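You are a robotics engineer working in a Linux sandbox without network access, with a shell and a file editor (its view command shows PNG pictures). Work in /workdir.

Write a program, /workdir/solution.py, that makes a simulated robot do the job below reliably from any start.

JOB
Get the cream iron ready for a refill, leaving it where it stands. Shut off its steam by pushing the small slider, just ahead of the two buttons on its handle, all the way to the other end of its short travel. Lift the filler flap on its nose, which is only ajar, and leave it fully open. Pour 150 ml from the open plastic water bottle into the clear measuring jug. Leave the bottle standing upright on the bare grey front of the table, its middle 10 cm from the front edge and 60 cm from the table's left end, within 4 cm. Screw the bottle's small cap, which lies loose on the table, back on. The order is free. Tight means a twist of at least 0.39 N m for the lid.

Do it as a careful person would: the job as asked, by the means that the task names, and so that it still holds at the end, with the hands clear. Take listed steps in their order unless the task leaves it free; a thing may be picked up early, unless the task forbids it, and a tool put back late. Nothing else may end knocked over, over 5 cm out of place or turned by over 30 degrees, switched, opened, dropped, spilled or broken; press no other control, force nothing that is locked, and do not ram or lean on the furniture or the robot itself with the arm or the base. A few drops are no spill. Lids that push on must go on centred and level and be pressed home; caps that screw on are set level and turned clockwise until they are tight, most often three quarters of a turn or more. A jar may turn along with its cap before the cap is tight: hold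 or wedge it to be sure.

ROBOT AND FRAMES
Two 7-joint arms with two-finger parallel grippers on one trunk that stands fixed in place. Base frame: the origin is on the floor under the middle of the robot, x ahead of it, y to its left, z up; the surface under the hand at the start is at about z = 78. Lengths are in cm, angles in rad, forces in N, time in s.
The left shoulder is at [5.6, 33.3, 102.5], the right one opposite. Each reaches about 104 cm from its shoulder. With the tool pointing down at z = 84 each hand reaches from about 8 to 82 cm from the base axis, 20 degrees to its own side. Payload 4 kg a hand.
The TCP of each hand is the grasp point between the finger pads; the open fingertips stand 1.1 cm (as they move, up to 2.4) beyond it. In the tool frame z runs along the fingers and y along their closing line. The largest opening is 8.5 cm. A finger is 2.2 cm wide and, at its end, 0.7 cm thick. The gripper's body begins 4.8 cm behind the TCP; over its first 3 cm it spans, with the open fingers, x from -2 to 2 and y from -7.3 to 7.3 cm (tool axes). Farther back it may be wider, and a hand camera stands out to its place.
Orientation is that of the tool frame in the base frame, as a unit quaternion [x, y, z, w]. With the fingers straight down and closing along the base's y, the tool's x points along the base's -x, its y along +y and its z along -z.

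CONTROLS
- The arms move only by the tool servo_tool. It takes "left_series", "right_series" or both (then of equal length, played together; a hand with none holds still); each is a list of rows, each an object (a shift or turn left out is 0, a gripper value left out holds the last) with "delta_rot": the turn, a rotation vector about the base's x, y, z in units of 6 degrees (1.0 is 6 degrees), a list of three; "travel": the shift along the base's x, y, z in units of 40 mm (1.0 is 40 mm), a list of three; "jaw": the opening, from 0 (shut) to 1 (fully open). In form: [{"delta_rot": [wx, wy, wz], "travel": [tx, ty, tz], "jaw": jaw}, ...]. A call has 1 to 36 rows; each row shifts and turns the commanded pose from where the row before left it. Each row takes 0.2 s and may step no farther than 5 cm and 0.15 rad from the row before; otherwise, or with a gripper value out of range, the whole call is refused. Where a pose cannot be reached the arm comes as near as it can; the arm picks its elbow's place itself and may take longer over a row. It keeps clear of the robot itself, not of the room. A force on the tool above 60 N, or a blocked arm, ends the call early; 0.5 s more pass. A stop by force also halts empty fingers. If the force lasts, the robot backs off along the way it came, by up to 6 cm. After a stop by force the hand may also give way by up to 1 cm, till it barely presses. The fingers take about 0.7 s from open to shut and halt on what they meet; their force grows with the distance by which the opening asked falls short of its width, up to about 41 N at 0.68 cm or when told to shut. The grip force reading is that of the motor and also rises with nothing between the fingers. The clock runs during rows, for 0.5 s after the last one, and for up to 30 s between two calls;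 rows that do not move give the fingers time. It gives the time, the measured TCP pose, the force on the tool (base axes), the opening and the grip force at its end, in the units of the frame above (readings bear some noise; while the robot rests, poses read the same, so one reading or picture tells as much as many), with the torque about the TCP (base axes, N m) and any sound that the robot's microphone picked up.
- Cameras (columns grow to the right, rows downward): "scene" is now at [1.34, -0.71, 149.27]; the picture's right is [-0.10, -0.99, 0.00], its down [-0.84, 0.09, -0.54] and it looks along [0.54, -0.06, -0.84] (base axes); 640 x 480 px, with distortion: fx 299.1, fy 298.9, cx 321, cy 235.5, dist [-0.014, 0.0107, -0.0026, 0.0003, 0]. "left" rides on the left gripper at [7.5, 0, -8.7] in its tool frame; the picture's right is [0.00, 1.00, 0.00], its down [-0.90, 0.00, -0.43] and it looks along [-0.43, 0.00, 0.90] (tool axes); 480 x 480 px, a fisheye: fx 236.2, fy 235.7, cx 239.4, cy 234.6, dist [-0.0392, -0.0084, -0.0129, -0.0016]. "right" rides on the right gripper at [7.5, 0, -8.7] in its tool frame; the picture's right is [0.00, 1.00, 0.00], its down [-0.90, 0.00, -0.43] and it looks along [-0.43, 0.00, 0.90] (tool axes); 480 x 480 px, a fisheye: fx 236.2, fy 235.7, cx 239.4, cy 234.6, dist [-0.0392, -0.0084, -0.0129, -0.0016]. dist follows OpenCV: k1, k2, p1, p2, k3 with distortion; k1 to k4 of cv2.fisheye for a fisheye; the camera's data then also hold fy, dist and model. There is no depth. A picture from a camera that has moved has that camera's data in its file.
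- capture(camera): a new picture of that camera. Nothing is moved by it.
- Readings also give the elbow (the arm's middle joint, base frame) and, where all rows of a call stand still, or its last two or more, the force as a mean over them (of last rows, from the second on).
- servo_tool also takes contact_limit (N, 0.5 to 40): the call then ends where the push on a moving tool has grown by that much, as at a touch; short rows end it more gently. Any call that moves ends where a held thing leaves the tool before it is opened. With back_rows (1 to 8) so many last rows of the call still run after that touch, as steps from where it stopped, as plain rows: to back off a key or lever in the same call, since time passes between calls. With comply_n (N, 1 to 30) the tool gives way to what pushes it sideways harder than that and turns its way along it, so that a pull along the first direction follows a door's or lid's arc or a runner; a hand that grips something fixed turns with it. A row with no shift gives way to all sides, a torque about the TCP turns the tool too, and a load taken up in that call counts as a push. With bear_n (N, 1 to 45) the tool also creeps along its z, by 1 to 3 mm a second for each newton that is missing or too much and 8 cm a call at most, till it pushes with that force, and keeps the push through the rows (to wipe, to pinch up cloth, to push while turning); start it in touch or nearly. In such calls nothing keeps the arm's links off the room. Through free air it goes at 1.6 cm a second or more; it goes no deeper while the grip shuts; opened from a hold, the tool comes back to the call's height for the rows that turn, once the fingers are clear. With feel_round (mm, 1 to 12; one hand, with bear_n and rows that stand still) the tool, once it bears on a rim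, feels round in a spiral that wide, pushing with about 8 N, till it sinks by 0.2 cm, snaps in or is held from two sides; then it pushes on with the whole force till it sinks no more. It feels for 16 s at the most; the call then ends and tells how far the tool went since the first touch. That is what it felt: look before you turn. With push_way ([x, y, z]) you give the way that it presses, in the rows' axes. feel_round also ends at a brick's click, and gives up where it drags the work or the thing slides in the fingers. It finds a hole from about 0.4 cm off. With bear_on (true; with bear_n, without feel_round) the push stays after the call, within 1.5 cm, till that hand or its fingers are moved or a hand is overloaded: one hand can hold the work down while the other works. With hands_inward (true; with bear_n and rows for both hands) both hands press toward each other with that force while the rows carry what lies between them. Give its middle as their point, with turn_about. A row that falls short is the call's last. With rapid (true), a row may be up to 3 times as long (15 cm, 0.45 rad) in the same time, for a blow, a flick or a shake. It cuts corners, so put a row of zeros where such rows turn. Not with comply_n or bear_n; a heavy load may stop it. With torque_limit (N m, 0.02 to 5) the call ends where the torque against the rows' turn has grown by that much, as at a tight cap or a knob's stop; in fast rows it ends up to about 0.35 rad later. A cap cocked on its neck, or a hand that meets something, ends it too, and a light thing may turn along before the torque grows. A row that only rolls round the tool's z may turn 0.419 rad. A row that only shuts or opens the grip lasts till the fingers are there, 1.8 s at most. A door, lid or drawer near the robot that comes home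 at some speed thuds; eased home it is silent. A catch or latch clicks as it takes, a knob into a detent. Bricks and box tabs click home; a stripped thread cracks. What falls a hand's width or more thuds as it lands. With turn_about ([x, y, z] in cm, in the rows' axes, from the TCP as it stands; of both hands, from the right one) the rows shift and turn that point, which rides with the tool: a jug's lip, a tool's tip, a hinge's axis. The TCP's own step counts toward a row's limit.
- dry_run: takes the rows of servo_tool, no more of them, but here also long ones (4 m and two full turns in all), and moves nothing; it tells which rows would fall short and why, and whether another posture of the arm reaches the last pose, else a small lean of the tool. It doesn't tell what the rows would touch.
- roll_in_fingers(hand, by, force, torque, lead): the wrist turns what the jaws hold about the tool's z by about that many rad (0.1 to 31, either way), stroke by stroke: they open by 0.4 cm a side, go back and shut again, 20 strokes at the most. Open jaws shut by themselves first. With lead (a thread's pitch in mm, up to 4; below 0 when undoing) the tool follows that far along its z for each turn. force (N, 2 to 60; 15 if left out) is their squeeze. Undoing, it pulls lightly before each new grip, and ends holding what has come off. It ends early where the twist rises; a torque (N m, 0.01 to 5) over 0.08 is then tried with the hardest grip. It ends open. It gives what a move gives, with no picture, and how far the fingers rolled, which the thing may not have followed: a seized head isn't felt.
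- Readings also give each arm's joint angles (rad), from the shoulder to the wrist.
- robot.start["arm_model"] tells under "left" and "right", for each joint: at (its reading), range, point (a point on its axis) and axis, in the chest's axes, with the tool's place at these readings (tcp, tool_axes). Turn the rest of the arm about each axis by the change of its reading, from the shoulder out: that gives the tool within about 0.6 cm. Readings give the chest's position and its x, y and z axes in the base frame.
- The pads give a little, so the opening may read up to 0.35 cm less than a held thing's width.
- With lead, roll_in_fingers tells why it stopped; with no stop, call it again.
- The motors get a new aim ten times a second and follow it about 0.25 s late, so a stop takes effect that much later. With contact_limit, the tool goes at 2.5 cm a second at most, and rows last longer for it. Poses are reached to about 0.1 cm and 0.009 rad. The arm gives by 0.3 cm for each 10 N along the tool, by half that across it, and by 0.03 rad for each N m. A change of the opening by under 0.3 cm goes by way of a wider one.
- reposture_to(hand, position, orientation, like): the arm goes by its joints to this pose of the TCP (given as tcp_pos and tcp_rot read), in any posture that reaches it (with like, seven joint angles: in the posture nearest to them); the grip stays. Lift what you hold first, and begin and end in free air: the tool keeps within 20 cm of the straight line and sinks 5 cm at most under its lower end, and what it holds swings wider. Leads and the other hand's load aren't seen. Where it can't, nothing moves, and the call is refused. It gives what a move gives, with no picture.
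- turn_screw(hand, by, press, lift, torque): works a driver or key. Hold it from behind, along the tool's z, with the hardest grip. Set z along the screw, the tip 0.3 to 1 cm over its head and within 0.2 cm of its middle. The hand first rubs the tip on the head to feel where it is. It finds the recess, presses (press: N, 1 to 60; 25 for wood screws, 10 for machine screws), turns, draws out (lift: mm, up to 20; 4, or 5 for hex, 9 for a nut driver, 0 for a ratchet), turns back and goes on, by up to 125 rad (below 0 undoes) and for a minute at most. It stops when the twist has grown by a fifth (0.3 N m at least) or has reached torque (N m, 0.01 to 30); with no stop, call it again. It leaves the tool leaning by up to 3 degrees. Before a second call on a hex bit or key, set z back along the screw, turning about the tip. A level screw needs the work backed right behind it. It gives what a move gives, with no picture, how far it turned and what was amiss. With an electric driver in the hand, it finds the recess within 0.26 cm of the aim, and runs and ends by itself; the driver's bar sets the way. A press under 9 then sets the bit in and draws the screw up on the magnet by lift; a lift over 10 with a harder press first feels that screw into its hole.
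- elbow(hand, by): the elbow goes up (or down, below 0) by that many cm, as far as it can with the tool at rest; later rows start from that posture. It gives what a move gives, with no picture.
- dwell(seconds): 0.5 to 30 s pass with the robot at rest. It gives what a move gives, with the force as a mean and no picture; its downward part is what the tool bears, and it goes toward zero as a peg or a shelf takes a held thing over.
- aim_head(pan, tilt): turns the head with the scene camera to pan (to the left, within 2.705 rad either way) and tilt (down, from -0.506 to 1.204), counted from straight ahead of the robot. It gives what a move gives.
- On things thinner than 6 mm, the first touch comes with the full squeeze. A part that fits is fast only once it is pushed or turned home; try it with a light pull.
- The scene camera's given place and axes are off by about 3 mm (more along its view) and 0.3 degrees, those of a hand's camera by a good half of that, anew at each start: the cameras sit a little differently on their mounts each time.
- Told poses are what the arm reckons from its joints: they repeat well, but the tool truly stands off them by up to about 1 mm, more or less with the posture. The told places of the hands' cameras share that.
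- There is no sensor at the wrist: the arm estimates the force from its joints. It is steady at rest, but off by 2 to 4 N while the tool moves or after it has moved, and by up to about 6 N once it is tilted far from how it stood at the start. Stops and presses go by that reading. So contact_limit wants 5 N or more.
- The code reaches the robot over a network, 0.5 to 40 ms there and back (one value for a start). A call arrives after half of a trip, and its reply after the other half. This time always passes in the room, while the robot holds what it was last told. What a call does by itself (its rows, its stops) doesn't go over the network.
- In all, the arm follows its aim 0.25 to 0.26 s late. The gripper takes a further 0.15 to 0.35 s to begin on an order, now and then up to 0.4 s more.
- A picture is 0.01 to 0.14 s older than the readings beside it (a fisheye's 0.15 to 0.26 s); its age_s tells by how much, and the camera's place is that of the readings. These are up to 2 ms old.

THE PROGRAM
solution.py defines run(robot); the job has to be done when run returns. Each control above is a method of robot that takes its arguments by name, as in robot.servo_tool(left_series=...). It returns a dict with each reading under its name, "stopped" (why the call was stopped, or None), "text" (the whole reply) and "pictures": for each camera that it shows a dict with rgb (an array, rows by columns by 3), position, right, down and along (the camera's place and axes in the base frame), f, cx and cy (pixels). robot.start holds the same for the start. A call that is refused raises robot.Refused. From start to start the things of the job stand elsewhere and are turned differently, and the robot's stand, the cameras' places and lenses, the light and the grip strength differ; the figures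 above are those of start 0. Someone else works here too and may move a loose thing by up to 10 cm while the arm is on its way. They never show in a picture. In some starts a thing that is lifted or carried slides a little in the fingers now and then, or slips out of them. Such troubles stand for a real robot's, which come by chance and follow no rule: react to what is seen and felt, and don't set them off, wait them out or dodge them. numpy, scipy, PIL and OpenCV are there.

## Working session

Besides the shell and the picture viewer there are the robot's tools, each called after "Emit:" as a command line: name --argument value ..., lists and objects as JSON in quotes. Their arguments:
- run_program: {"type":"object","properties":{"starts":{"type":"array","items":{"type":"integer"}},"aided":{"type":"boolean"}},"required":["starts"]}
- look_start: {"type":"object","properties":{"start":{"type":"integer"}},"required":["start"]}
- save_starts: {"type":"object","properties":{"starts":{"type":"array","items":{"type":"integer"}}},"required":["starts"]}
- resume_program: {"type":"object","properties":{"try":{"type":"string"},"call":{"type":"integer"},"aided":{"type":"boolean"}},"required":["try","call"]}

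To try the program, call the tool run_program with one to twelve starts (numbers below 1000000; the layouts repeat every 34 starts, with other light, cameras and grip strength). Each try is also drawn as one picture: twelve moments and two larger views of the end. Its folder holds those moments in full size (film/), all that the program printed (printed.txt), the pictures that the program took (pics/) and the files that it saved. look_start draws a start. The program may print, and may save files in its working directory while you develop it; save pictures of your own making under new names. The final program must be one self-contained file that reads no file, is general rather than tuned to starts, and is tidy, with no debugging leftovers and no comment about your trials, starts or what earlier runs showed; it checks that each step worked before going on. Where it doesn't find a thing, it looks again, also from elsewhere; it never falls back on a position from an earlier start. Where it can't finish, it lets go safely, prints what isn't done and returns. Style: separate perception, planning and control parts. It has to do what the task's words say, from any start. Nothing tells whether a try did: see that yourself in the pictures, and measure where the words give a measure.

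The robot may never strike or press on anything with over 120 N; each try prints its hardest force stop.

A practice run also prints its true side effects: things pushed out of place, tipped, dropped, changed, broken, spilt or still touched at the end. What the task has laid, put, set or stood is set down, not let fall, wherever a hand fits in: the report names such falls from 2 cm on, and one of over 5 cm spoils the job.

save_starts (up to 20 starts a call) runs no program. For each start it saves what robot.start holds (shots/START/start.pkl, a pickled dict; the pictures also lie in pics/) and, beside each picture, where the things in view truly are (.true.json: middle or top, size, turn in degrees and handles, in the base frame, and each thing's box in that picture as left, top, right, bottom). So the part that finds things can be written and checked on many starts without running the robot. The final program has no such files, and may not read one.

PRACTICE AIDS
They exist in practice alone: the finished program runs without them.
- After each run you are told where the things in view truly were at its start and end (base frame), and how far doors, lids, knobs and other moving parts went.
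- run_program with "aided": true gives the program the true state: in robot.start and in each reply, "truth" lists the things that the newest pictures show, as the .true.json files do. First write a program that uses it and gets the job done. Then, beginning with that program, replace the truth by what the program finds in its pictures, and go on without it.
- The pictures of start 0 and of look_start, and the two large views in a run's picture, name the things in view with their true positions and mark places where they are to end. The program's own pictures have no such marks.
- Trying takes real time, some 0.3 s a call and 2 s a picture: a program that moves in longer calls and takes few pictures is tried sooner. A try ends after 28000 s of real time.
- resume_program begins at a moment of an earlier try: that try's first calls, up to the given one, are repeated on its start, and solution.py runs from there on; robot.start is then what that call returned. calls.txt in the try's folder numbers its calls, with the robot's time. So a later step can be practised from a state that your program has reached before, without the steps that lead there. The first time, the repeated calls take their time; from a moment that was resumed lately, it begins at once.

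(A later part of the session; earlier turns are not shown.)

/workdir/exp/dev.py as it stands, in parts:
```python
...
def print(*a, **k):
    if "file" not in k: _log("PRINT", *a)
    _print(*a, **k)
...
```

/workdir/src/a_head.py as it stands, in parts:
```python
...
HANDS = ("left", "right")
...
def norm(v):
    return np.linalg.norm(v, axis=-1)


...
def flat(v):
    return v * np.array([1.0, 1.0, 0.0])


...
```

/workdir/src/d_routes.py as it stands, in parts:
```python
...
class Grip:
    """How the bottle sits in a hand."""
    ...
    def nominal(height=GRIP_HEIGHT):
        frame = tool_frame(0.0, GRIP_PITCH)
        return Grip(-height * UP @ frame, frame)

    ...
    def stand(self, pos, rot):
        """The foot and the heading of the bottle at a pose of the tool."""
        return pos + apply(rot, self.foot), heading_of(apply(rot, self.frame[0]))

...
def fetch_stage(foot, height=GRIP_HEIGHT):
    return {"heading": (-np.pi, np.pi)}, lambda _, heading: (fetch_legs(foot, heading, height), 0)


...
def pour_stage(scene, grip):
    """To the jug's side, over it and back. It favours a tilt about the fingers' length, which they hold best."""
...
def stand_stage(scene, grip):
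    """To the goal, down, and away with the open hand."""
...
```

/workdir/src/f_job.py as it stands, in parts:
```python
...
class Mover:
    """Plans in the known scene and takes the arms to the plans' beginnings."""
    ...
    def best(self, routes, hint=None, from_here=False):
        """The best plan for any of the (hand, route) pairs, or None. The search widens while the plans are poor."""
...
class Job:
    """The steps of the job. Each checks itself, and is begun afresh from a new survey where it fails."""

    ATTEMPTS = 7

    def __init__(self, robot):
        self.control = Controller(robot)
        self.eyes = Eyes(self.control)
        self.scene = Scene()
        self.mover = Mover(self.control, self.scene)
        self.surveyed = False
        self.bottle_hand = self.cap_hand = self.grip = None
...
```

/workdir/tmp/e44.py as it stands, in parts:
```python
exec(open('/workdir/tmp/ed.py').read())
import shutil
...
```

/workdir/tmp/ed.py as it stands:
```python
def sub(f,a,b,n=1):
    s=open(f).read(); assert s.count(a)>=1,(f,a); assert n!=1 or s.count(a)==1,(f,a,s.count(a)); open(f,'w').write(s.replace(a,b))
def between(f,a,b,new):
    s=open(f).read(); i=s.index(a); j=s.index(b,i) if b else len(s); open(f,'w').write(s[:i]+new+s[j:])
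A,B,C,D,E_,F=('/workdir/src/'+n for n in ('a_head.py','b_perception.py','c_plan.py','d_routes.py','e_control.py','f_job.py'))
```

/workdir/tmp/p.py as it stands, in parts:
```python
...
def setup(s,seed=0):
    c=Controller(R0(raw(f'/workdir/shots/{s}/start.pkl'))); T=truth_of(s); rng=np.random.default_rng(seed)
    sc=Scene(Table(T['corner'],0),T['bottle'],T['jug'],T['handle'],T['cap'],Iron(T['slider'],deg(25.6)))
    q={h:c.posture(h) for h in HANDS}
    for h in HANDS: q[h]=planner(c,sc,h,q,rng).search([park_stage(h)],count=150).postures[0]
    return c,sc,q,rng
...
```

```bash
cd /workdir && grep -n "FAULT" runs/026_start211/log.txt; wc -l runs/026_start211/log.txt; cat runs/026_start211/printed.txt | tail -20; cat tmp/slips.py
```

```text
87:[  69.3   158] FAULT slip tight way in tool -171 len 2.4
183:[ 128.8   309] FAULT slip tight way in tool -178 len 2.4
296:[ 196.6   488] FAULT slip loose way in tool 6 len 2.3
403:[ 256.7   639] FAULT slip tight way in tool 14 len 2.3
830 runs/026_start211/log.txt
While pour: the bottle has slid in the fingers.
While pour: the bottle has slid in the fingers.
While pour: the bottle has slid in the fingers.
While pour: the bottle is not seen between the fingers.
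While letting go: the left hand did not arrive (stopped in row 3 (left hand): the force on the tool changed by as much as was asked; the commanded pose now lies on the row's line, as far along as the tool got).
While pour: the bottle is not where it was.
While pour: not found: the bottle.
While pour: no arm can take the bottle.
While place: no arm can take the bottle.
While place: not found: the bottle.
While place: no arm can take the bottle.
While place: not found: the bottle.
While place: the bottle is not where it was.
While place: the bottle is not where it was.
While place: the bottle is not where it was.
False False
import re,sys,glob
for d in sorted(glob.glob(f'runs/{sys.argv[1]}_start*')):
    L=[l for l in open(d+'/log.txt').read().split('\n') if '   leg ' not in l]; print('==',d)
    for i,l in enumerate(L):
        if 'PRINT While' in l and ('slid in' in l or 'not seen between' in l):
            pre=L[max(0,i-12):i]; f=[x for x in pre if 'FAULT' in x]
            B=lambda xs:[re.search(r'B\((.*?), \'',x).group(1) for x in xs if 'B([' in x]
            j=next((k for k in range(i,len(L)) if 'find_bottle' in L[k]),len(L))
            g=[x for x in pre if 'grip foot' in x][-1:]; r=[x for x in pre if 'find_ring' in x][-1]
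            print(l[1:7],(f[0][21:] if f else 'NATURAL '+[x for x in pre if 'check_grip' in x][-1].split('check_grip')[1][:20]),'|',r[27:],'|',B(pre)[-1:],'->',B(L[i:j]))
```

```bash
cd /workdir && sed -n 385,450p runs/026_start211/log.txt | cut -c1-260
```

```text
[ 251.0   625] PLAN left ['pour_stage', 'stand_stage'] 500 3.0s (48, {'turn': 0.3, 'bend': 1.41, 'way': -1.53, 'apart': 16.18, 'goal_turn': -0.6, 'goal_bend': -0.05, 'goal_x': -0.02, 'goal_y': -0.27})
[ 251.0   625]        leg [36.  19.6 91. ] [-0.8  1.  -0.3  2.3  2.1 -1.1 -0. ]
[ 251.0   625]        leg [42.9  2.1 91. ] [-0.4  1.1 -0.6  2.4  1.2 -1.   0.4]
[ 251.0   625]        leg [ 47.2 -16.3  91. ] [ 0.1  1.1 -0.7  2.1  0.5 -1.1  0.6]
[ 251.0   625]        leg [ 43.2 -18.3  95.5] [ 0.6  0.9 -0.4  2.2  0.1 -1.4  1.5]
[ 251.0   625]        leg [ 43.5 -18.2  97.2] [ 0.8  0.9 -0.2  2.3  0.  -1.5  1.8]
[ 251.0   625]        leg [ 43.2 -18.3  95.5] [ 0.7  0.9 -0.4  2.2  0.1 -1.4  1.5]
[ 251.0   625]        leg [ 47.2 -16.3  91. ] [ 0.1  1.1 -0.7  2.1  0.5 -1.1  0.6]
[ 251.0   625]        leg [ 47.2 -16.3  91. ] [ 0.1  1.1 -0.7  2.1  0.5 -1.1  0.6]
[ 251.0   625]        leg [39.3 -8.6 91. ] [-0.1  1.1 -0.7  2.3  1.  -0.9  0.4]
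[ 251.0   625]        leg [31.5 -1.  91. ] [-0.4  1.1 -0.6  2.3  1.7 -0.8  0.1]
[ 251.0   625]        leg [31.5 -1.  88.5] [-0.3  1.2 -0.6  2.3  1.7 -0.8  0.1]
[ 251.0   625]        leg [33.3  9.5 90. ] [-0.6  1.1 -0.5  2.2  2.1 -1.  -0.1]
[ 251.0   625]        leg [ 33.6  11.4 110. ] [-0.7  0.5 -0.6  2.1  2.1 -1.4 -0.6]
[ 255.7   635] servo_ l 3 [36.81 17.34 91.02] w 6.07 F [-0.3  0.3 -3.9] q [-0.8  1.  -0.4  2.3  2.  -1.1  0. ] 
[ 256.7   639] p064_left held_bottle<_held2<check_grip<carry B([36.9, 17.1, 91.1], 1, '')
[ 256.7   639]    find_ring [ 0.12  0.06 19.93] score 0.68/0.3 
[ 256.7   639]    grip foot [  0.46   0.06 -10.52] lean [-1.  0.]
[ 256.7   639] FAULT slip tight way in tool 14 len 2.3
[ 258.3   643] servo_ l 1 [36.8  17.38 91.02] w 6.76 F [0.8 0.1 0.4] q [-0.8  1.  -0.4  2.3  2.  -1.1  0. ] 
[ 260.0   647] servo_ l 1 [36.77 17.39 91.04] w 6.23 F [ 0.8 -0.2  3.3] q [-0.8  1.  -0.4  2.3  2.  -1.1  0. ] 
[ 261.1   651] servo_ l 3 [37.74 15.32 91.09] w 6.21 F [0.  1.2 5.8] q [-0.7  1.  -0.4  2.3  1.9 -1.   0.1] 
[ 261.8   653] servo_ l 1 [37.75 15.32 91.09] w 6.21 F [0.2 1.1 5.8] q [-0.7  1.  -0.4  2.3  1.9 -1.   0.1] 
[ 262.8   656] p065_left held_bottle<_held2<check_grip<carry B([38.1, 15.9, 88.8], 20, '') C([43.3, 11.9, 78.9], 11, '')
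[ 262.8   656]    find_ring [ 0.18  0.26 19.58] score 0.15/0.3 REJECTED
[ 262.8   656] PRINT While pour: the bottle is not seen between the fingers.
[ 262.8   658] p066_left held_bottle<_held2<check_grip<put_bottle_down
[ 262.8   658]    find_ring [ 0.14  0.25 19.58] score 0.14/0.3 REJECTED
[ 264.4   662] servo_ l 4 [37.69 15.3  91.1 ] w 6.21 F [0.5 1.3 2.2] q [-0.8  1.  -0.4  2.3  1.9 -1.   0.1] stopped in row 3 (left hand): the force on the tool changed by as much as was asked; the commanded pose now lies on the row's line, as far along as the 
[ 265.5   664] servo_ l 1 [37.74 15.32 91.1 ] w 8.51 F [0.5 0.  0.8] q [-0.7  1.  -0.4  2.3  1.9 -1.   0.1] 
[ 265.5   664] PRINT While letting go: the left hand did not arrive (stopped in row 3 (left hand): the force on the tool changed by as much as was asked; the commanded pose now lies on the row's line, as far along as the tool got).
[ 266.5   669] p067_left _wd2<park<let_go B([37.8, 16.3, 88.7], 22, '') C([43.3, 11.9, 78.6], 0, '')
[ 266.5   669] PLAN left ['withdraw_stage'] 500 0.7s (1, {'back': 9.29, 'x': 0.51, 'y': -0.05, 'height': 110.0})
[ 266.5   669]        leg [36.2 24.4 92.6] [-0.9  0.9 -0.3  2.2  2.2 -1.2 -0.1]
[ 266.5   669]        leg [ 36.7  24.3 110. ] [-1.   0.4 -0.4  2.2  2.1 -1.6 -0.6]
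[ 270.0   677] servo_ l 11 [36.17 24.33 92.58] w 8.51 F [-0.2  0.9  0.1] q [-0.9  0.9 -0.3  2.2  2.2 -1.2 -0.1] 
[ 274.3   693] servo_ l 19 [ 36.68  24.28 110.01] w 8.51 F [ 0.9  0.3 -1.5] q [-1.   0.4 -0.4  2.2  2.1 -1.6 -0.6] 
[ 274.3   693] PLAN left ['park_stage'] 500 0.2s (1, {'heading': -0.08})
[ 280.3   729] repost l 0 [ 37.95  41.99 121.95] w 8.51 F [ 0.3 -0.9  1.7] q [-1.5 -0.2 -0.7  1.5  2.7 -1.6 -2.3] 
[ 282.3   754] p068_scene vantages<survey B([36.6, 24.9, 81.1], 90, '')
[ 282.3   761] p069_left vantages<survey
[ 282.3   767] p070_right vantages<survey
[ 282.3   768]    find_bottle [ 34.88 -27.54  78.  ] score 0.45/0.5 REJECTED
[ 282.3   768]    find_jug [ 32.94 -23.85  78.  ] score 0.80/0.42 
[ 282.3   768]    find_handle 2.220 score 1.66/1.0 
[ 282.3   769]    find_cap [43.41 11.65 78.  ] score 0.78/0.42 
[ 282.3   769]    find_iron Iron([74.77  1.52 91.5 ],28.6) score 0.80/0.35 
[ 286.2   796] p071_scene vantages<survey
[ 287.6   803]    find_bottle [41.44 18.46 78.  ] score 0.46/0.5 REJECTED
[ 290.1   821] p072_scene vantages<survey
[ 291.5   826]    find_bottle [40.75 11.46 78.  ] score 0.39/0.5 REJECTED
[ 291.5   826] PLAN left ['look_stage'] 500 0.2s (1, {'aside': -0.14, 'pitch': 0.89, 'distance': 52.14})
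[ 293.9   833] repost l 0 [ 48.42  42.92 136.17] w 8.51 F [0.  0.3 1.2] q [-1.2 -0.2 -0.5  1.4  2.5 -1.3 -2.3] 
[ 295.7   838] repost l 0 [ 44.3   35.39 130.37] w 8.51 F [0.3 0.1 1.8] q [-0.7 -0.4 -0.2  1.6  2.6 -1.2 -2.3] 
[ 297.4   843] repost l 0 [ 32.62  25.34 117.34] w 8.51 F [-0.6 -0.3  2.1] q [-0.6 -0.6 -0.1  2.   2.5 -1.3 -2.1] 
[ 298.5   852] p073_left look_out<vantages<survey
[ 298.5   852] PLAN left ['park_stage'] 500 0.1s (1, {'heading': -0.1})
[ 300.7   859] repost l 0 [ 43.8   16.94 124.97] w 8.51 F [-0.9 -0.2 -0.8] q [-0.6 -0.2 -0.5  1.7  2.4 -1.2 -2.2] 
[ 302.6   863] repost l 0 [ 46.3   37.72 121.93] w 8.51 F [ 0.  -0.1  1.9] q [-1.   0.  -0.6  1.4  2.8 -1.4 -2.2] 
[ 304.7   868] repost l 0 [ 38.03  42.01 122.01] w 8.51 F [ 0.  -1.4  0.5] q [-1.5 -0.2 -0.7  1.5  2.7 -1.6 -2.3] 
[ 304.7   869]    find_bottle [30.63 22.4  78.  ] score 0.54/0.5 
[ 304.7   871] PLAN left ['fetch_stage', 'pour_stage', 'stand_stage'] 500 2.7s (72, {'heading': -1.71, 'turn': 0.41, 'bend': -0.17, 'way': -1.58, 'apart': 13.92, 'goal_turn': -0.36, 'goal_bend': -5.88, 'goal_x': 0.92, 'goal_y': -0.02})
[ 304.7   871]        leg [ 32.4  35.2 110. ] [-1.1  0.6 -0.5  1.8  2.5 -1.9 -0.7]
[ 304.7   871]        leg [32.1 33.2 90. ] [-1.1  1.1 -0.4  1.9  2.7 -1.5 -0.4]
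[ 304.7   871]        leg [30.6 22.4 88.5] [-0.9  1.1 -0.5  2.1  2.5 -1.1 -0.3]
[ 304.7   871]        leg [30.6 22.4 91. ] [-1.   1.  -0.5  2.2  2.5 -1.2 -0.3]
```

```bash
cd /workdir && grep -n "C(" runs/026_start211/log.txt | cut -c1-200 | head; cat src/d_routes.py
```

```text
1:[   2.1     5] p000_scene survey B([29.1, 32.4, 88.6], 0, '') J([31.8, -22.5, 85.2], 0, 126.0) C([34.0, 22.0, 78.6], 0, '') steam slider=0.8 filler flap=20.0
188:[ 135.0   333] p033_right held_bottle<_held2<check_grip<carry B([32.5, 24.3, 88.7], 0, '') C([34.9, 20.4, 78.6], 0, '')
258:[ 185.0   449] p041_left held_bottle<_held2<check_grip<take_bottle B([32.5, 24.3, 88.6], 0, '') C([34.9, 20.3, 78.6], 0, '')
262:[ 187.8   458] p042_left held_bottle<_held2<check_grip<take_bottle B([32.6, 24.2, 91.1], 1, '') C([35.1, 20.1, 78.6], 0, '')
300:[ 202.2   506] p049_left held_bottle<_held2<check_grip<carry B([34.5, 20.4, 88.9], 10, '') C([38.3, 15.4, 78.6], 0, '')
305:[ 204.8   514] p050_left _wd2<park<let_go B([35.9, 19.4, 88.7], 0, '') C([38.4, 15.3, 78.6], 0, '')
408:[ 262.8   656] p065_left held_bottle<_held2<check_grip<carry B([38.1, 15.9, 88.8], 20, '') C([43.3, 11.9, 78.9], 11, '')
416:[ 266.5   669] p067_left _wd2<park<let_go B([37.8, 16.3, 88.7], 22, '') C([43.3, 11.9, 78.6], 0, '')

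# ======================================================================================
# Planning: the scene, the water, and the routes of the job
# ======================================================================================

HOVER = TABLE_TOP + 32.0     # level tools begin and end their routes at this height
PARK = {"left": vec(38, 42, 122), "right": vec(38, -42, 122)}
CAMERA_PLACE, CAMERA_AXIS = vec(7.5, 0, -8.7), unit(vec(-0.43, 0, 0.9))    # in the tool frame
CARRY = 2.5                  # the open bottle travels this far above the table
EDGE_GAP = 4.5               # and keeps its middle this far from the front edge
HOP = 2.5                    # dragged no farther than this, it does not lean enough to fall over
GRIP_PITCH = deg(8)
READY_TILT, FULL_TILT = deg(68), deg(93)
POUR_SLACK = 5.0             # ml that may be missing
CAP_DROP = 2.45              # from the TCP down to the held cap's lower edge
CAP_TURN = 2.1               # the first turn of the cap, made by the wrist
CAP_PRESS = 8.0              # N with which the cap is set on


@dataclass
class Scene:
    """What is known of the table and the things on it; a thing's place is its foot."""
    table: Table = None
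    bottle: np.ndarray = None
    jug: np.ndarray = None
    handle: float = None
    cap: np.ndarray = None
    iron: Iron = None

    def goal(self):
        return self.table.spot(GOAL_FROM_FRONT, GOAL_FROM_LEFT)

    def frame(self):
        """The table. Until it is seen, a cautious stand-in keeps the arms clear while they look for it."""
        return self.table or Table(vec(18, 56, TABLE_TOP), 0.0)

    def clutter(self):
        return box(self.frame().corner, self.frame().heading, (0, -300, -100), (300, 300, BOTTLE_HEIGHT + 0.5))

    def obstacles(self):
        """The table, its things, and the room beyond its back and its ends, which is taken to be walled."""
        def block(low, high):
            return box(self.frame().corner, self.frame().heading, low, high)
        found = [("table", block((0, -300, -100), (300, 300, 0))),
                 ("cloth", block((32, -300, -100), (300, 300, 1))),
                 ("room", block((TABLE_DEPTH - 14, -300, -100), (300, 300, 10))),
                 ("room", block((TABLE_DEPTH - 1, -300, -100), (300, 300, 300))),
                 ("room", block((-300, 16, -100), (300, 300, 300))),
                 ("room", block((-300, -300, -100), (300, -TABLE_LENGTH - 16, 300))),
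                 ("robot", cylinder(vec(-5, 0, 0), 6, 170)), ("robot", balls(vec(-2, 0, 150)[None], 12)),
                 ("robot", box(np.zeros(3), 0, (-30, -100, 0), (30, 100, 75)))]
        if self.bottle is not None:
            found += [("bottle", cylinder(self.bottle, BOTTLE_RADIUS, TABLE_TOP + 15)),
                      ("bottle", cylinder(self.bottle, 2.2, TABLE_TOP + BOTTLE_HEIGHT + 0.4))]
        if self.jug is not None:
            top = TABLE_TOP + JUG_RIM[1]
            if self.handle is None:
                found += [("jug", cylinder(self.jug, 7.2, top)), ("jug", cylinder(self.jug, 10.1, top - 0.7))]
            else:
                found += [("jug", cylinder(self.jug + out * bearing(self.handle), radius, top - low))
                          for out, radius, low in ((0, JUG_RIM[0], 0), (-5.2, 2.0, 0), (8.0, 2.3, 0.7))]
        if self.cap is not None:
            found += [("cap", cylinder(self.cap, CAP_RADIUS, TABLE_TOP + CAP_HEIGHT - 0.5))]
        if self.iron is not None:
            found += [("iron", box(self.iron.origin, self.iron.heading, (-20.5, -6.4, -20), (9, 6.4, 1))),
                      ("iron", box(self.iron.origin, self.iron.heading, (2, -2, -20), (6, 2, 3.5))),
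                      ("cord", cylinder(self.iron.spot(vec(-16, -3, 0)), 6, self.iron.origin[2] + 4.5))]
        return found


@dataclass
class Grip:
    """How the bottle sits in a hand."""
    foot: np.ndarray     # in the tool frame
    frame: np.ndarray    # the tool's frame when the bottle is upright and the fingers point along x

    @staticmethod
    def nominal(height=GRIP_HEIGHT):
        frame = tool_frame(0.0, GRIP_PITCH)
        return Grip(-height * UP @ frame, frame)

    def axis(self):
        return UP @ self.frame

    def has_slid(self):
        nominal = Grip.nominal()
        return abs(self.foot @ self.axis() + GRIP_HEIGHT) > MOST_SLIDE or norm(self.axis() - nominal.axis()) > deg(8)

    def stand(self, pos, rot):
        """The foot and the heading of the bottle at a pose of the tool."""
        return pos + apply(rot, self.foot), heading_of(apply(rot, self.frame[0]))

    def tilt(self, rot):
        return np.arccos(apply(rot, self.axis()) @ UP)

    def leg(self, foot, heading, lean=np.eye(3)):
        rot = lean @ rotation(scaled(heading, UP)) @ self.frame
        load = np.array([(*(self.foot + height * self.axis()), radius) for height, radius in
                         ((2.6, 3.0), (6.5, 3.3), (10, 3.3), (13, 3.2), (16, 2.3), (19.5, 1.7))])
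        return Leg(foot - apply(rot, self.foot), rot, ("table", "cloth"), 6.4, load, ("bottle",))


def volume_below(level):
    heights = np.arange(BOTTLE_INSIDE[0, 0], BOTTLE_HEIGHT, 0.01)
    return np.pi * (inner_radius(heights[heights < level]) ** 2).sum() * 0.01


def volume_kept(tilts):
    """What the bottle holds when it is tilted so far."""
    heights = np.arange(BOTTLE_INSIDE[0, 0], BOTTLE_HEIGHT, 0.05)
    radii = inner_radius(heights)
    surface = radii[-1] - (BOTTLE_HEIGHT - heights) / np.tan(np.asarray(tilts)[..., None])
    angles = np.arccos(np.clip(surface / radii, -1, 1))
    return (radii ** 2 * (angles - np.sin(angles) * np.cos(angles))).sum(axis=-1) * 0.05


class Flow:
    """Doses the water in goes. What the tilted bottle holds beyond what it would keep drains away at RATE."""

    RATE = 0.53     # per s
    HOLD = 3.7      # s that a go's tilt is meant to be held
    LIP = 24.0      # ml that stay behind the lip, above its level
    DOUBT = 40.0    # ml more that may run, if the bottle can turn in the fingers as it tilts

    def __init__(self, way):
        self.bias = self.LIP - self.DOUBT * abs(np.cos(way))    # what the bottle keeps beyond its reckoning
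        self.volume = self.amount = self.tilt = self.hold = None

    def share(self, hold):
        return 1 - np.exp(-self.RATE * hold)

    def plan_tilt(self, volume, missing):
        """The tilt for the next go; a large one stays short of what is missing."""
        self.volume, self.amount = volume, missing - 0.2 * max(0.0, missing - 30)
        tilts = np.linspace(FULL_TILT, READY_TILT, 200)
        return np.interp(volume - self.amount / self.share(self.HOLD) - self.bias, volume_kept(tilts), tilts)

    def plan_hold(self, tilt):
        """How long to hold the tilt that was truly reached."""
        excess = max(self.volume - volume_kept(tilt) - self.bias, 1.0)
        holds = np.linspace(0.5, 2 * self.HOLD, 100)
        self.tilt, self.hold = tilt, float(np.interp(self.amount / excess, self.share(holds), holds))
        return self.hold

    def learn(self, volume):
        """Takes in what the go has left in the bottle."""
        self.bias = self.volume - volume_kept(self.tilt) - max(self.volume - volume, 0.0) / self.share(self.hold)


def hovering(pos, height=HOVER):
    return flat(pos) + height * UP


def camera_on(target, rot, distance):
    """Where the TCP stands when the hand's camera looks at the target from that distance."""
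    return target - apply(rot, CAMERA_PLACE + scaled(distance, CAMERA_AXIS))


def park_stage(hand):
    def build(_, heading):
        return [Leg(PARK[hand], tool_frame(heading, deg(70)))], 0
    return {"heading": (-0.1, 0.1)}, build


def look_stage(target, heading, screen):
    """A place to look at the target from, with a cost where the obstacle `screen` nears the line of sight."""
    def build(_, aside, pitch, distance):
        rot = tool_frame(heading + aside, pitch)
        sight = target - scaled(np.outer(distance, np.linspace(0, 1, 11)), apply(rot, CAMERA_AXIS)[:, None])
        hidden = np.maximum(0, JUG_RIM[0] - screen(sight).min(axis=1))
        return [Leg(camera_on(target, rot, distance), rot)], 5 * aside ** 2 + 3 * hidden
    return {"aside": (-1.0, 1.0), "pitch": (0.3, 0.9), "distance": (40, 55)}, build


def withdraw_stage(opening):
    """Back along the fingers, then up and out of the clutter."""
    def build(last, back, x, y, height):
        behind = last.pos - scaled(back, last.rot[..., 2])
        clear = vec(behind[:, 0] + x, behind[:, 1] + y, np.maximum(behind[:, 2], height))
        legs = [Leg(behind, last.rot, ("bottle", "cap", "table", "cloth", "iron"), opening),
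                Leg(clear, last.rot, (), opening)]
        return legs, 0.3 * np.abs(back - 10) + 0.2 * np.hypot(x, y) + (HOVER - height)
    return {"back": (2, 14), "x": (-12, 12), "y": (-12, 12), "height": (HOVER - 6, HOVER)}, build


# ----------------------------------------------------------------------------------- bottle

def fetch_legs(foot, heading, height=GRIP_HEIGHT):
    """From above and behind, to just short of the standing bottle, to the grip."""
    rot = tool_frame(heading, GRIP_PITCH)
    grip = foot + height * UP
    short = grip - 11 * rot[..., 2]
    return [Leg(hovering(short - 2 * bearing(heading)), rot), Leg(short, rot), Leg(grip, rot, ("bottle",))]


def fetch_stage(foot, height=GRIP_HEIGHT):
    return {"heading": (-np.pi, np.pi)}, lambda _, heading: (fetch_legs(foot, heading, height), 0)


def carry_legs(scene, grip, last, end, turn, bend):
    """By a bent way, low over the table, while the hand turns. Places where the bottle could not stand cost much."""
    start, heading = grip.stand(last.pos, last.rot)
    via = (start + end) / 2 + scaled(bend, unit(np.cross(UP, end - start)))
    legs = [grip.leg(hovering(foot, TABLE_TOP + CARRY), heading + share * turn)
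            for foot, share in ((start, 0), (via, 0.5), (end, 1))]
    inward = (np.array([via, end]) - scene.table.corner) @ bearing(scene.table.heading)
    edge = 3 * np.maximum(0, EDGE_GAP + 2 - inward) + 25 * np.maximum(0, EDGE_GAP - inward) ** 2
    return legs, np.abs(turn) + 0.1 * np.abs(bend) + edge.sum(axis=0)


def tilted_leg(grip, jug, heading, way, tilt):
    """The bottle tilted toward `way`, its lip a little short of the jug's middle and above its rim."""
    lean = rotation(scaled(tilt, np.cross(UP, bearing(way))))
    above = np.interp(tilt, [READY_TILT, FULL_TILT], [6.0, 3.0])
    lip = jug + (JUG_RIM[1] + above) * UP - 1.3 * bearing(way)
    return grip.leg(lip - apply(lean, BOTTLE_HEIGHT * UP + 1.2 * bearing(way)), heading, lean)


def pour_stage(scene, grip):
    """To the jug's side, over it and back. It favours a tilt about the fingers' length, which they hold best."""
    def build(last, turn, bend, way, apart):
        heading = grip.stand(last.pos, last.rot)[1] + turn
        legs, cost = carry_legs(scene, grip, last, scene.jug - scaled(apart, bearing(heading + way)), turn, bend)
        tilted = [tilted_leg(grip, scene.jug, heading, heading + way, tilt)
                  for tilt in (READY_TILT, FULL_TILT, READY_TILT)]
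        return legs + tilted + legs[-1:], cost + 600 * np.cos(way) ** 2
    return {"turn": (-2.8, 2.8), "bend": (-25, 25), "way": (-1.9, 1.9), "apart": (12.5, 17)}, build


def stand_stage(scene, grip):
    """To the goal, down, and away with the open hand."""
    def build(last, goal_turn, goal_bend, goal_x, goal_y):
        heading, goal = grip.stand(last.pos, last.rot)[1] + goal_turn, scene.goal() + vec(goal_x, goal_y, 0)
        legs, cost = carry_legs(scene, grip, last, goal, goal_turn, goal_bend)
        leave = [replace(leg, gone=("bottle",)) for leg in fetch_legs(goal, heading)[1::-1]]
        return legs + [grip.leg(goal, heading)] + leave, cost + 3 * (goal_x ** 2 + goal_y ** 2)
    return {"goal_turn": (-2.8, 2.8), "goal_bend": (-25, 25), "goal_x": (-1.7, 1.7), "goal_y": (-1.7, 1.7)}, build


# -------------------------------------------------------------------------------------- cap

def downward(heading):
    return tool_frame(heading, np.pi / 2)


def cap_leg(pos, heading, *near):
    return Leg(pos, downward(heading), near, 3.2, np.array([(0, 0, 1.6, 1.6)]), ("cap", "holder"))


def pick_stage(cap, shoulder):
    """From above, down to the cap, and up with it."""
    def build(_, heading, inward):
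        rot = downward(heading)
        hover = hovering(cap + scaled(inward, unit(flat(shoulder - cap))), HOVER - 4)
        down = [Leg(hover, rot), Leg(cap + 9 * UP, rot, ("cap",)),
                Leg(cap + CAP_DROP * UP, rot, ("cap", "table", "cloth"), 5.0)]
        up = cap_leg(cap + 9 * UP, heading, "table", "cloth")
        return [replace(leg, gone=("holder",)) for leg in down] + [up], 0.2 * inward
    return {"heading": (-np.pi, np.pi), "inward": (0, 20)}, build


def hover_stage(bottle):
    """To above a cap that already sits on the neck."""
    def build(_, heading):
        return [Leg(bottle + (BOTTLE_HEIGHT + 9) * UP, downward(heading))], 0
    return {"heading": (-np.pi, np.pi)}, build


def screw_stage(bottle):
    """With the cap to over the bottle's neck, down onto it, and round by the cap's first turn."""
    def build(last, turn):
        heading = heading_of(last.rot[..., 0]) + turn
        neck = bottle + (BOTTLE_HEIGHT + CAP_DROP - 0.6) * UP
        aside = flat(last.pos - bottle)
        legs = [cap_leg(neck + 6 * UP + scaled(np.minimum(10.0, norm(aside)), unit(aside)), heading, "bottle"),
                cap_leg(neck + 6 * UP, heading, "bottle")]
        legs += [Leg(neck, downward(heading - share * CAP_TURN), ("bottle", "holder"), 4.5, gone=("cap",))
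                 for share in (0, 0.5, 1)]
        return legs, np.abs(turn)
    return {"turn": (-1.5, 1.5)}, build


# ------------------------------------------------------------------------------------- iron

def slider_legs(iron, pitch, push):
    """Two places to look from, then the shut fingertips' lower edge over, behind and against the slider."""
    rot = tool_frame(iron.heading, pitch)
    way = iron.way(SLIDER_WAY)
    behind = iron.spot(0.3 * SLIDER_UP) - 1.0 * way - apply(rot, vec(-1.1, 0, 2.4))
    middle = iron.spot(vec(1.5, 0, 0))
    return ([Leg(camera_on(middle, rot, 28), rot), Leg(camera_on(middle, rot, 20), rot, ("iron",))]
            + [Leg(pos, rot, ("iron",), 0.0) for pos in (behind + 2 * UP, behind, behind + (1.0 + push) * way)])


def slider_stage(iron):
    return {"pitch": (deg(42), deg(58))}, lambda _, pitch: (slider_legs(iron, pitch, 1.0), 200 * (pitch - deg(50)) ** 2)


# The way of the finger's upper edge under the flap, as distance and slope from the hinge.
FLAP_STROKE = ((8.4, -44), (6.16, -42), (5.2, -28), (4.6, -10), (4.5, 10), (4.5, 30), (4.5, 44))


def flap_legs(iron, side, pitch, aside, last):
    """From the iron's left (side 1) or right, the shut fingers go in ahead of the nose and lift the flap."""
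    rot = tool_frame(iron.heading - side * np.pi / 2 + aside, pitch, side * deg(25))
    edge = apply(rot, vec(1.1, 0.7 * side, 1.4))
    stroke = [iron.spot(HINGE + reach * vec(np.cos(deg(slope)), 0, np.sin(deg(slope)))) - edge
              for reach, slope in FLAP_STROKE + ((4.5, last),)]
    wait = stroke[0] + iron.way(vec(0, 11 * side, 2))
    away = stroke[-1] + iron.way(vec(1.5, 0, -1.5))
    return ([Leg(hovering(wait + iron.way(vec(0, 4 * side, 0))), rot), Leg(wait, rot)]
            + [Leg(pos, rot, ("iron",), 0.0) for pos in stroke + [away, wait]])


def flap_stage(iron, side):
    def build(_, pitch, aside):
        return flap_legs(iron, side, pitch, aside, 52), 300 * (pitch - deg(10)) ** 2 + 300 * aside ** 2
    return {"pitch": (deg(5), deg(18)), "aside": (-0.2, 0.2)}, build
```

```bash
cd /workdir && cat src/c_plan.py
```

```text
# ======================================================================================
# Planning: arm model, obstacles, and a search over families of routes
# ======================================================================================

class ArmModel:
    """Kinematics of one arm, for many postures at once."""

    TURN_WEIGHT = 30.0

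    def __init__(self, hand, model, chest_pos, chest_axes):
        self.hand = hand
        self.zero = np.array(model["at"])
        self.low, self.high = np.array(model["range"]).T
        self.points = np.array(model["point"]) @ chest_axes + chest_pos
        self.axes = unit(np.array(model["axis"]) @ chest_axes)
        self.tcp = np.array(model["tcp"]) @ chest_axes + chest_pos
        self.tool = Rotation.from_matrix((np.array(model["tool_axes"]) @ chest_axes).T).as_matrix()
        self.skew = np.cross(np.eye(3), self.axes[:, None, :])
        self.shoulder = self.points[1]

    def forward(self, postures):
        """TCP place, tool frame, and each joint's place and axis."""
        angle = (postures - self.zero)[..., None, None]
        turns = np.eye(3) + np.sin(angle) * self.skew + (1 - np.cos(angle)) * (self.skew @ self.skew)
        rot, place = turns[:, 0], np.tile(self.points[0], (len(postures), 1))
        places, axes = [place], [rot @ self.axes[0]]
        for i in range(1, 7):
            place = place + rot @ (self.points[i] - self.points[i - 1])
            places.append(place)
            axes.append(rot @ self.axes[i])
            rot = rot @ turns[:, i]
        tcp = place + rot @ (self.tcp - self.points[6])
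        return tcp, rot @ self.tool, np.stack(places, axis=1), np.stack(axes, axis=1)

    def solve(self, pos, rot, postures, rounds):
        """Least joint motion toward the poses, as the servo does it; tells which got there."""
        for _ in range(rounds):
            tcp, tool, places, axes = self.forward(postures)
            error = np.hstack([pos - tcp, self.TURN_WEIGHT * turn_between(tool, rot)])
            rates = np.concatenate([np.cross(axes, tcp[:, None] - places), self.TURN_WEIGHT * axes], axis=2)
            gram = np.swapaxes(rates, 1, 2) @ rates + np.eye(6)
            step = (rates @ np.linalg.solve(gram, error[..., None]))[..., 0]
            step *= np.minimum(1.0, 0.5 / (np.abs(step).max(axis=1) + 1e-9))[:, None]
            postures = np.clip(postures + step, self.low, self.high)
        return postures, norm(error) < 0.5

    def strain(self, postures):
        """Cost of being near a joint's end or near full stretch."""
        margin = np.minimum(postures - self.low, self.high - postures)
        margin[:, 3] = np.minimum(margin[:, 3] + 0.1, postures[:, 3] - 0.15)
        cost = (np.maximum(0.0, 0.35 - margin) ** 2).sum(axis=1) * 100
        return np.where(margin.min(axis=1) < 0.06, np.inf, cost)

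    def spheres(self, postures, opening=8.5, load=None):
        """Centres and radii of spheres that cover the arm, then the hand, then its load."""
        tcp, tool, places, _ = self.forward(postures)
        links = np.einsum("sj,njk->nsk", LINK_SPHERES[:, :3], places[:, [1, 3, 5]])
        side = opening / 2
        fingers = [(0, s * y, z, r) for s in (-1, 1) for y, z, r in
                   ((side + 0.3, 0.6, 1.3), (side + 1.0, -2.0, 1.7), (3.0 + side / 2, -5.5, 2.3))]
        carried = np.vstack([WRIST_SPHERES, fingers] + ([] if load is None else [load]))
        centres = tcp[:, None] + carried[:, :3] @ np.swapaxes(tool, 1, 2)
        return np.concatenate([links, centres], axis=1), np.r_[LINK_SPHERES[:, 3], carried[:, 3]]


# Weights of shoulder, elbow and wrist, and a radius.
LINK_SPHERES = np.array([(1 - t, t, 0, 5.5) for t in (0.35, 0.55, 0.75)] + [(0, 1, 0, 7.5)]
                        + [(0, 1 - t, t, 5.0) for t in (0.25, 0.5, 0.75)] + [(0, 0, 1, 6.8)])
# Tool frame: x, y, z and a radius. The last two are the palm and the hand camera.
WRIST_SPHERES = np.array([(0, 0, -24, 4.6), (0, 0, -18, 4.6), (5.5, -2.5, -16, 3.0), (5.5, 2.5, -16, 3.0),
                          (0, 0, -13, 4.2), (0, 0, -8.5, 3.8), (8.2, 0, -10.2, 2.8)])
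FIRST_HAND_SPHERE = len(LINK_SPHERES) + len(WRIST_SPHERES) - 2


def cylinder(centre, radius, top):
    def distance(points):
        out = norm(points[..., :2] - centre[:2]) - radius
        above = points[..., 2] - top
        return np.hypot(np.maximum(out, 0), np.maximum(above, 0)) + np.minimum(np.maximum(out, above), 0)
    return distance


def box(origin, heading, low, high):
    frame = rotation(heading * UP)

    def distance(points):
        local = (points - origin) @ frame
        out = np.maximum(np.array(low) - local, local - np.array(high))
        return norm(np.maximum(out, 0)) + np.minimum(out.max(axis=-1), 0)
    return distance


def balls(centres, radii):
    def distance(points):
        squared = (points ** 2).sum(-1)[..., None] - 2 * points @ centres.T + (centres ** 2).sum(-1)
        return (np.sqrt(np.maximum(squared, 0)) - radii).min(axis=-1)
    return distance


@dataclass
class Leg:
    """One straight piece of a route, given by the pose at its end."""
    pos: np.ndarray
    rot: np.ndarray
    near: tuple = ()          # things that the hand and its load are meant to come close to
    opening: float = 8.5
    load: np.ndarray = None   # spheres in the tool frame
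    gone: tuple = ()          # things that have left their place by then


@dataclass
class Plan:
    hand: str
    choice: dict
    parts: list       # the legs of each stage
    postures: list    # at the end of each leg
    cost: float


@dataclass
class Drafts:
    """Many plans for the first stages of a route."""
    cost: np.ndarray
    choices: np.ndarray
    postures: np.ndarray
    parent: np.ndarray    # which plan for one stage less each continues

    def __getitem__(self, rows):
        return Drafts(*(field[rows] for field in vars(self).values()))

    def __add__(self, other):
        return Drafts(*map(np.concatenate, zip(vars(self).values(), vars(other).values())))


class Planner:
    """Finds, for one arm among named obstacles, routes and ways between postures.

    A route is a list of stages. A stage is the ranges of its choices, and a function that turns the
    leg before it and columns of choices into legs and a cost of its own.
    Routes begin at the present pose or above `clutter`, which covers all that may stand on the table;
    ways keep above it.
    """

    LEAST_GAP, GOOD_GAP = 0.8, 5.0
    FAILED = 1e4

    def __init__(self, arm, obstacles, clutter, posture, rng):
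        self.arm, self.obstacles, self.clutter, self.posture, self.rng = arm, obstacles, clutter, posture, rng

    def gaps(self, postures, leg=Leg(None, None)):
        centres, radii = self.arm.spheres(postures, leg.opening, leg.load)
        gaps = np.full(centres.shape[:2], np.inf)
        for name, distance in self.obstacles:
            if name not in leg.gone:
                end = FIRST_HAND_SPHERE if name in leg.near else None
                gaps[:, :end] = np.minimum(gaps[:, :end], distance(centres[:, :end]) - radii[:end])
        return gaps

    def headroom(self, postures):
        centres, radii = self.arm.spheres(postures)
        return (self.clutter(centres) - radii).min(axis=1)

    def cost(self, postures, leg, least):
        gaps = self.gaps(postures, leg)
        cost = (np.maximum(0.0, self.GOOD_GAP - gaps) ** 2).sum(axis=1) * 0.3 + self.arm.strain(postures)
        return np.where((gaps < least).any(axis=1), np.inf, cost)

    def trace(self, postures, legs, cost, tight):
        """The cost of following the legs from these postures, and the postures after each but the first.

        A failure costs more the sooner it comes.
        From a `tight` place, it is enough that the first leg gets no nearer to anything.
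        """
        passed_by = np.empty((len(cost), 0, 7))
        live = np.flatnonzero(np.isfinite(cost))
        for index, (start, leg) in enumerate(zip(legs, legs[1:])):
            least = self.LEAST_GAP
            if tight and not index:
                least = np.minimum(self.gaps(postures[:1], leg) - 0.3, least)
            postures = postures.copy()
            shift, turn = leg.pos - start.pos, turn_between(start.rot, leg.rot)
            steps = int(max(norm(shift[live]).max(initial=0) / 3, norm(turn[live]).max(initial=0) / 0.2)) + 1
            worst = np.zeros(len(cost))
            for share in np.arange(1, steps + 1) / steps:
                if not len(live):
                    break
                moved, reached = self.arm.solve(start.pos[live] + share * shift[live],
                                                rotation(share * turn[live]) @ start.rot[live], postures[live], 3)
                here = np.where(reached, self.cost(moved, leg, least), np.inf)
                passed = np.isfinite(here)
                failure = self.FAILED * (1 + len(legs) - index - share)
                cost[live] += np.where(passed, 0.5 * norm(moved - postures[live]), failure)
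                postures[live] = moved
                live = live[passed]
                worst[live] = np.maximum(worst[live], here[passed])
            cost += worst
            passed_by = np.concatenate([passed_by, postures[:, None]], axis=1)
        return cost, passed_by

    @staticmethod
    def lay_out(route, pose, choices):
        """The legs of each stage for rows of choices, led by the present pose; and the last stage's own cost."""
        def spread(leg):
            return replace(leg, pos=np.broadcast_to(leg.pos, (len(choices), 3)),
                           rot=np.broadcast_to(leg.rot, (len(choices), 3, 3)))
        parts, columns = [[pose and spread(Leg(*pose))]], iter(choices.T)
        for ranges, build in route:
            legs, cost = build(parts[-1][-1], **dict(zip(ranges, columns)))
            parts.append([spread(leg) for leg in legs])
        return parts, cost

    def extend(self, before, route, pose, hint, count):
        """Clear plans for the route, best first, from those for all but its last stage.

        Each round samples new choices, and varies the best ones so far.
        """
        ranges = route[-1][0]
        low, high = np.array(list(ranges.values()), float).T
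        found, good_rounds, half = None, 0, count // 2
        for _ in range(8):
            parents = (len(before.cost) * self.rng.random(count) ** 2).astype(int)
            new = self.rng.uniform(low, high, (count, len(low)))
            seeds = self.rng.uniform([-2, -0.5, -2, 0.6, -3, -2, -3], [2, 1.6, 2, 2.4, 3, 2, 3], (count, 7))
            noise = self.rng.choice([0.015, 0.06], (half, 1)) * self.rng.normal(size=(half, len(low))) * (high - low)
            if found is not None and len(found.cost):
                varied = found[(min(len(found.cost), 150) * self.rng.random(half) ** 2).astype(int)]
                parents[:half], new[:half] = varied.parent, varied.choices[:, -len(low):] + noise
                seeds[:half] = varied.postures[:, 1] + 0.25 * self.rng.normal(size=(half, 7))
            elif hint and all(name in hint for name in ranges):
                new[:half] = np.array([hint[name] for name in ranges]) + noise
            so_far = before[parents]
            choices = np.hstack([so_far.choices, np.clip(new, low, high)])
            parts, cost = self.lay_out(route, pose, choices)
            legs, cost, postures = parts[-2][-1:] + parts[-1], cost + so_far.cost, so_far.postures
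            if legs[0] is None:
                legs = legs[1:]
                seeds, reached = self.arm.solve(legs[0].pos, legs[0].rot, seeds, 20)
                reached &= self.headroom(seeds) > 0
                cost += np.where(reached, self.cost(seeds, legs[0], self.LEAST_GAP), np.inf)
                cost += 0.5 * norm(seeds - self.posture)
                postures = np.concatenate([postures, seeds[:, None]], axis=1)
            cost, passed_by = self.trace(postures[:, -1], legs, cost, pose is not None and len(route) == 1)
            drafts = Drafts(cost, choices, np.concatenate([postures, passed_by], axis=1), parents)
            found = drafts if found is None else found + drafts
            found = found[np.argsort(found.cost)[:np.isfinite(found.cost).sum()]]
            good_rounds += bool((found.cost < self.FAILED).any())
            if good_rounds == 3:
                break
        return found[found.cost < self.FAILED]

    def search(self, route, pose=None, hint=None, count=500):
        """The best plan for a route, from the present pose if that is given, or None."""
        drafts = Drafts(np.zeros(1), np.empty((1, 0)), self.posture[None, None], np.zeros(1, int))
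        for depth in range(len(route)):
            drafts = self.extend(drafts, route[:depth + 1], pose, hint, count)
            if not len(drafts.cost):
                return None
        parts = [[replace(leg, pos=leg.pos[0], rot=leg.rot[0]) for leg in legs]
                 for legs in self.lay_out(route, pose, drafts.choices[:1])[0][1:]]
        choice = dict(zip((name for ranges, _ in route for name in ranges), drafts.choices[0]))
        return Plan(self.arm.hand, choice, parts, list(drafts.postures[0, 1:]), drafts.cost[0])

    def way_to(self, goal, detour=0.0):
        """Postures on a clear way to `goal` by the joints, about `detour` or more off the direct one; or None."""
        def room(postures):
            return np.stack([self.gaps(postures).min(axis=1), self.headroom(postures) + 2.0], axis=1)

        start, count = self.posture, 200
        start_room, goal_room = room(np.array([start, goal])) - 0.3
        shares = np.linspace(0, 1, 15)[:, None]
        for spread in np.maximum([0.0, 0.3, 0.3, 0.6, 0.6, 1.0, 1.0, 1.4], detour):
            batch = count if spread else 1
            vias = start + (self.rng.uniform(0, 0.5, (batch, 1, 1)) + np.array([[0], [0.5]])) * (goal - start)
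            vias += spread * (self.rng.normal(size=(batch, 1, 7)) * 0.7 + self.rng.normal(size=(batch, 2, 7)) * 0.4)
            vias = np.clip(vias, self.arm.low + 0.1, self.arm.high - 0.1)
            stops = np.concatenate([np.tile(start, (batch, 1, 1)), vias, np.tile(goal, (batch, 1, 1))], axis=1)
            passed = (stops[:, :-1, None] + shares * np.diff(stops, axis=1)[:, :, None]).reshape(-1, 7)
            wanted = np.minimum(start_room + 6 * norm(passed - start)[:, None],
                                goal_room + 6 * norm(passed - goal)[:, None])
            clear = (room(passed) >= np.minimum(wanted, self.GOOD_GAP)).reshape(batch, -1).all(axis=1)
            if clear.any():
                lengths = np.where(clear, norm(np.diff(stops, axis=1)).sum(axis=1), np.inf)
                return list(stops[np.argmin(lengths), 1:]) if spread else [goal]
        return None
```

```bash
cd /workdir && cp -r src src_v026 && cat > tmp/e1.py <<'EOF'
exec(open('/workdir/tmp/ed.py').read())
sub(D, '''    return legs, np.abs(turn) + 0.1 * np.abs(bend) + edge.sum(axis=0)
''', '''    cost = np.abs(turn) + 0.1 * np.abs(bend) + edge.sum(axis=0)
    if scene.cap is not None:
        passed = np.concatenate([np.linspace(start, via, 12), np.linspace(via, end, 12)])
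        cost += 3 * np.maximum(0, CAP_GAP - norm(flat(passed - scene.cap)).min(axis=0)) ** 2
    return legs, cost
''')
sub(D, '''EDGE_GAP = 4.5               # and keeps its middle this far from the front edge
''', '''EDGE_GAP, CAP_GAP = 4.5, 7   # and keeps its middle this far from the front edge and from the cap
''')
sub(F, "ATTEMPTS = 7", "ATTEMPTS = 10")
EOF
python3 tmp/e1.py && cat tmp/t12.py
```

```text
exec(open('/workdir/tmp/p.py').read())
part=int(sys.argv[1])
for s in range(part,34,2):
    c,sc,q,rng=setup(s)
    for h in HANDS: c.readings[h+'_joint angles']=q[h]
    mv=Mover(c,sc); t=time.process_time()
    route=[fetch_stage(sc.bottle),pour_stage(sc,Grip.nominal()),stand_stage(sc,Grip.nominal())]
    p=mv.best([(h,route) for h in HANDS])
    if p is None: print(s,'NONE',flush=True); continue
    G=Grip.nominal(); dep=[round(float(G.stand(l.pos,l.rot)[0][0]-sc.table.corner[0]),1) for l in p.parts[1][:3]+p.parts[2][1:2]]
    print(s,p.hand,round(p.cost),'depths',dep,'jug',round(sc.jug[0]-sc.table.corner[0],1),{k:round(float(v),2) for k,v in p.choice.items() if k in('heading','turn','way','apart')},f'{time.process_time()-t:.0f}s',flush=True)
```

```bash
cd /workdir && cat > tmp/t13.py <<'EOF'
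exec(open('/workdir/tmp/p.py').read())
part=int(sys.argv[1])
for s in range(part,34,2):
    c,sc,q,rng=setup(s)
    for h in HANDS: c.readings[h+'_joint angles']=q[h]
    mv=Mover(c,sc); t=time.process_time()
    route=[fetch_stage(sc.bottle),pour_stage(sc,Grip.nominal()),stand_stage(sc,Grip.nominal())]
    p=mv.best([(h,route) for h in HANDS])
    if p is None: print(s,'NONE',flush=True); continue
    G=Grip.nominal(); ft=[G.stand(l.pos,l.rot)[0] for l in p.parts[1][:3]+p.parts[2][1:3]]
    dep=[round(float(f[0]-sc.table.corner[0]),1) for f in ft]
    dc=min(norm(flat(np.linspace(a,b,40)-sc.cap)).min() for a,b in zip(ft,ft[1:]))
    print(s,p.hand,round(p.cost),'depths',dep,'cap',round(dc,1),'start',round(norm(sc.bottle-sc.cap),1),{k:round(float(v),2) for k,v in p.choice.items() if k in('heading','way')},f'{time.process_time()-t:.0f}s',flush=True)
EOF
(OMP_NUM_THREADS=1 python3 tmp/t13.py 0 > tmp/t13_0.txt 2>&1 & OMP_NUM_THREADS=1 python3 tmp/t13.py 1 > tmp/t13_1.txt 2>&1; wait); cat tmp/t13_0.txt tmp/t13_1.txt | sort -n
```

```text
0 left 72 depths [26.9, 18.6, 4.2, 8.5, 10.1] cap 12.0 start 15.7 {'heading': -0.81, 'way': 1.48} 7s
1 left 68 depths [5.4, 22.4, 22.7, 21.8, 10.5] cap 21.7 start 29.7 {'heading': -1.84, 'way': -1.46} 5s
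2 left 43 depths [10.0, 15.5, 6.6, 8.2, 9.9] cap 8.5 start 8.5 {'heading': -2.0, 'way': 1.53} 4s
3 left 62 depths [23.0, 10.3, 4.9, 8.6, 10.0] cap 21.6 start 27.1 {'heading': -1.67, 'way': 1.5} 6s
4 left 53 depths [23.4, 12.7, 23.2, 20.9, 9.9] cap 21.7 start 23.0 {'heading': -1.68, 'way': -1.54} 7s
5 left 50 depths [14.6, 19.4, 24.7, 17.5, 10.3] cap 8.4 start 8.4 {'heading': -1.62, 'way': -1.61} 5s
6 left 55 depths [14.3, 16.3, 24.4, 18.0, 9.9] cap 10.7 start 10.7 {'heading': -1.34, 'way': -1.48} 7s
7 right 102 depths [7.1, 10.6, 24.3, 19.5, 10.9] cap 3.5 start 11.5 {'heading': 1.85, 'way': 1.48} 27s
8 left 74 depths [23.0, 13.3, 4.3, 7.4, 10.3] cap 13.0 start 13.0 {'heading': -1.91, 'way': 1.54} 7s
9 left 52 depths [24.1, 8.3, 6.1, 7.4, 10.1] cap 14.6 start 15.8 {'heading': -2.09, 'way': 1.47} 6s
10 left 49 depths [25.1, 18.4, 5.4, 9.9, 9.8] cap 13.0 start 13.2 {'heading': -1.6, 'way': 1.52} 6s
11 left 56 depths [24.7, 23.5, 23.3, 17.0, 10.2] cap 12.5 start 14.1 {'heading': -1.05, 'way': -1.5} 23s
12 right 83 depths [15.0, 22.1, 27.5, 23.2, 9.0] cap 5.1 start 9.5 {'heading': 1.46, 'way': 1.49} 45s
13 left 54 depths [25.0, 14.0, 24.6, 17.4, 10.0] cap 22.2 start 23.3 {'heading': -1.58, 'way': -1.53} 6s
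14 left 58 depths [20.8, 17.4, 23.9, 18.5, 10.1] cap 22.0 start 25.0 {'heading': -1.63, 'way': -1.51} 5s
15 left 48 depths [22.2, 18.0, 26.1, 18.8, 10.1] cap 21.9 start 23.4 {'heading': -1.66, 'way': -1.58} 5s
16 left 44 depths [23.3, 13.2, 23.7, 17.9, 10.0] cap 12.1 start 12.2 {'heading': -1.63, 'way': -1.52} 7s
17 left 129 depths [19.4, 19.0, 11.7, 12.6, 9.8] cap 8.9 start 8.9 {'heading': -1.88, 'way': 1.23} 47s
18 right 73 depths [17.4, 11.7, 6.0, 17.0, 10.4] cap 22.9 start 44.5 {'heading': 1.04, 'way': -1.55} 22s
19 left 49 depths [25.4, 12.9, 8.0, 8.8, 10.4] cap 15.8 start 16.8 {'heading': -1.83, 'way': 1.5} 6s
20 left 185 depths [26.0, 23.0, 27.2, 19.4, 10.0] cap 21.9 start 26.4 {'heading': -1.23, 'way': -1.24} 39s
21 left 51 depths [19.6, 16.8, 4.5, 6.9, 9.4] cap 6.9 start 9.2 {'heading': -0.97, 'way': 1.52} 27s
22 left 87 depths [24.7, 13.6, 7.3, 15.9, 9.7] cap 9.0 start 15.3 {'heading': -1.01, 'way': 1.34} 23s
23 left 43 depths [20.1, 18.6, 23.3, 17.8, 10.1] cap 17.5 start 17.5 {'heading': -1.68, 'way': -1.5} 5s
24 left 79 depths [13.5, 26.1, 19.3, 20.2, 9.9] cap 4.7 start 7.4 {'heading': -1.03, 'way': -1.53} 47s
25 left 79 depths [22.8, 25.1, 25.5, 21.2, 10.2] cap 11.2 start 11.2 {'heading': -1.58, 'way': -1.45} 7s
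26 left 47 depths [20.4, 19.4, 24.5, 14.8, 10.4] cap 12.5 start 12.5 {'heading': -1.56, 'way': -1.54} 7s
27 left 87 depths [25.5, 23.8, 30.0, 21.4, 10.1] cap 12.9 start 15.8 {'heading': 0.79, 'way': -1.56} 46s
28 left 67 depths [20.2, 24.7, 24.8, 20.9, 10.3] cap 9.7 start 11.6 {'heading': -0.93, 'way': -1.49} 22s
29 left 54 depths [25.9, 17.3, 6.4, 8.2, 9.9] cap 12.5 start 14.0 {'heading': -0.82, 'way': 1.48} 6s
30 right 146 depths [3.5, 22.4, 24.5, 23.5, 10.6] cap 5.1 start 9.0 {'heading': 2.05, 'way': 1.28} 43s
31 left 55 depths [18.1, 19.8, 27.2, 16.7, 10.4] cap 10.7 start 10.7 {'heading': -1.83, 'way': -1.48} 6s
32 left 117 depths [12.6, 25.1, 6.0, 7.5, 10.1] cap 3.8 start 9.5 {'heading': -1.01, 'way': 1.51} 49s
33 left 92 depths [16.6, 26.0, 24.8, 20.9, 10.1] cap 7.7 start 9.0 {'heading': -1.05, 'way': -1.47} 37s
```

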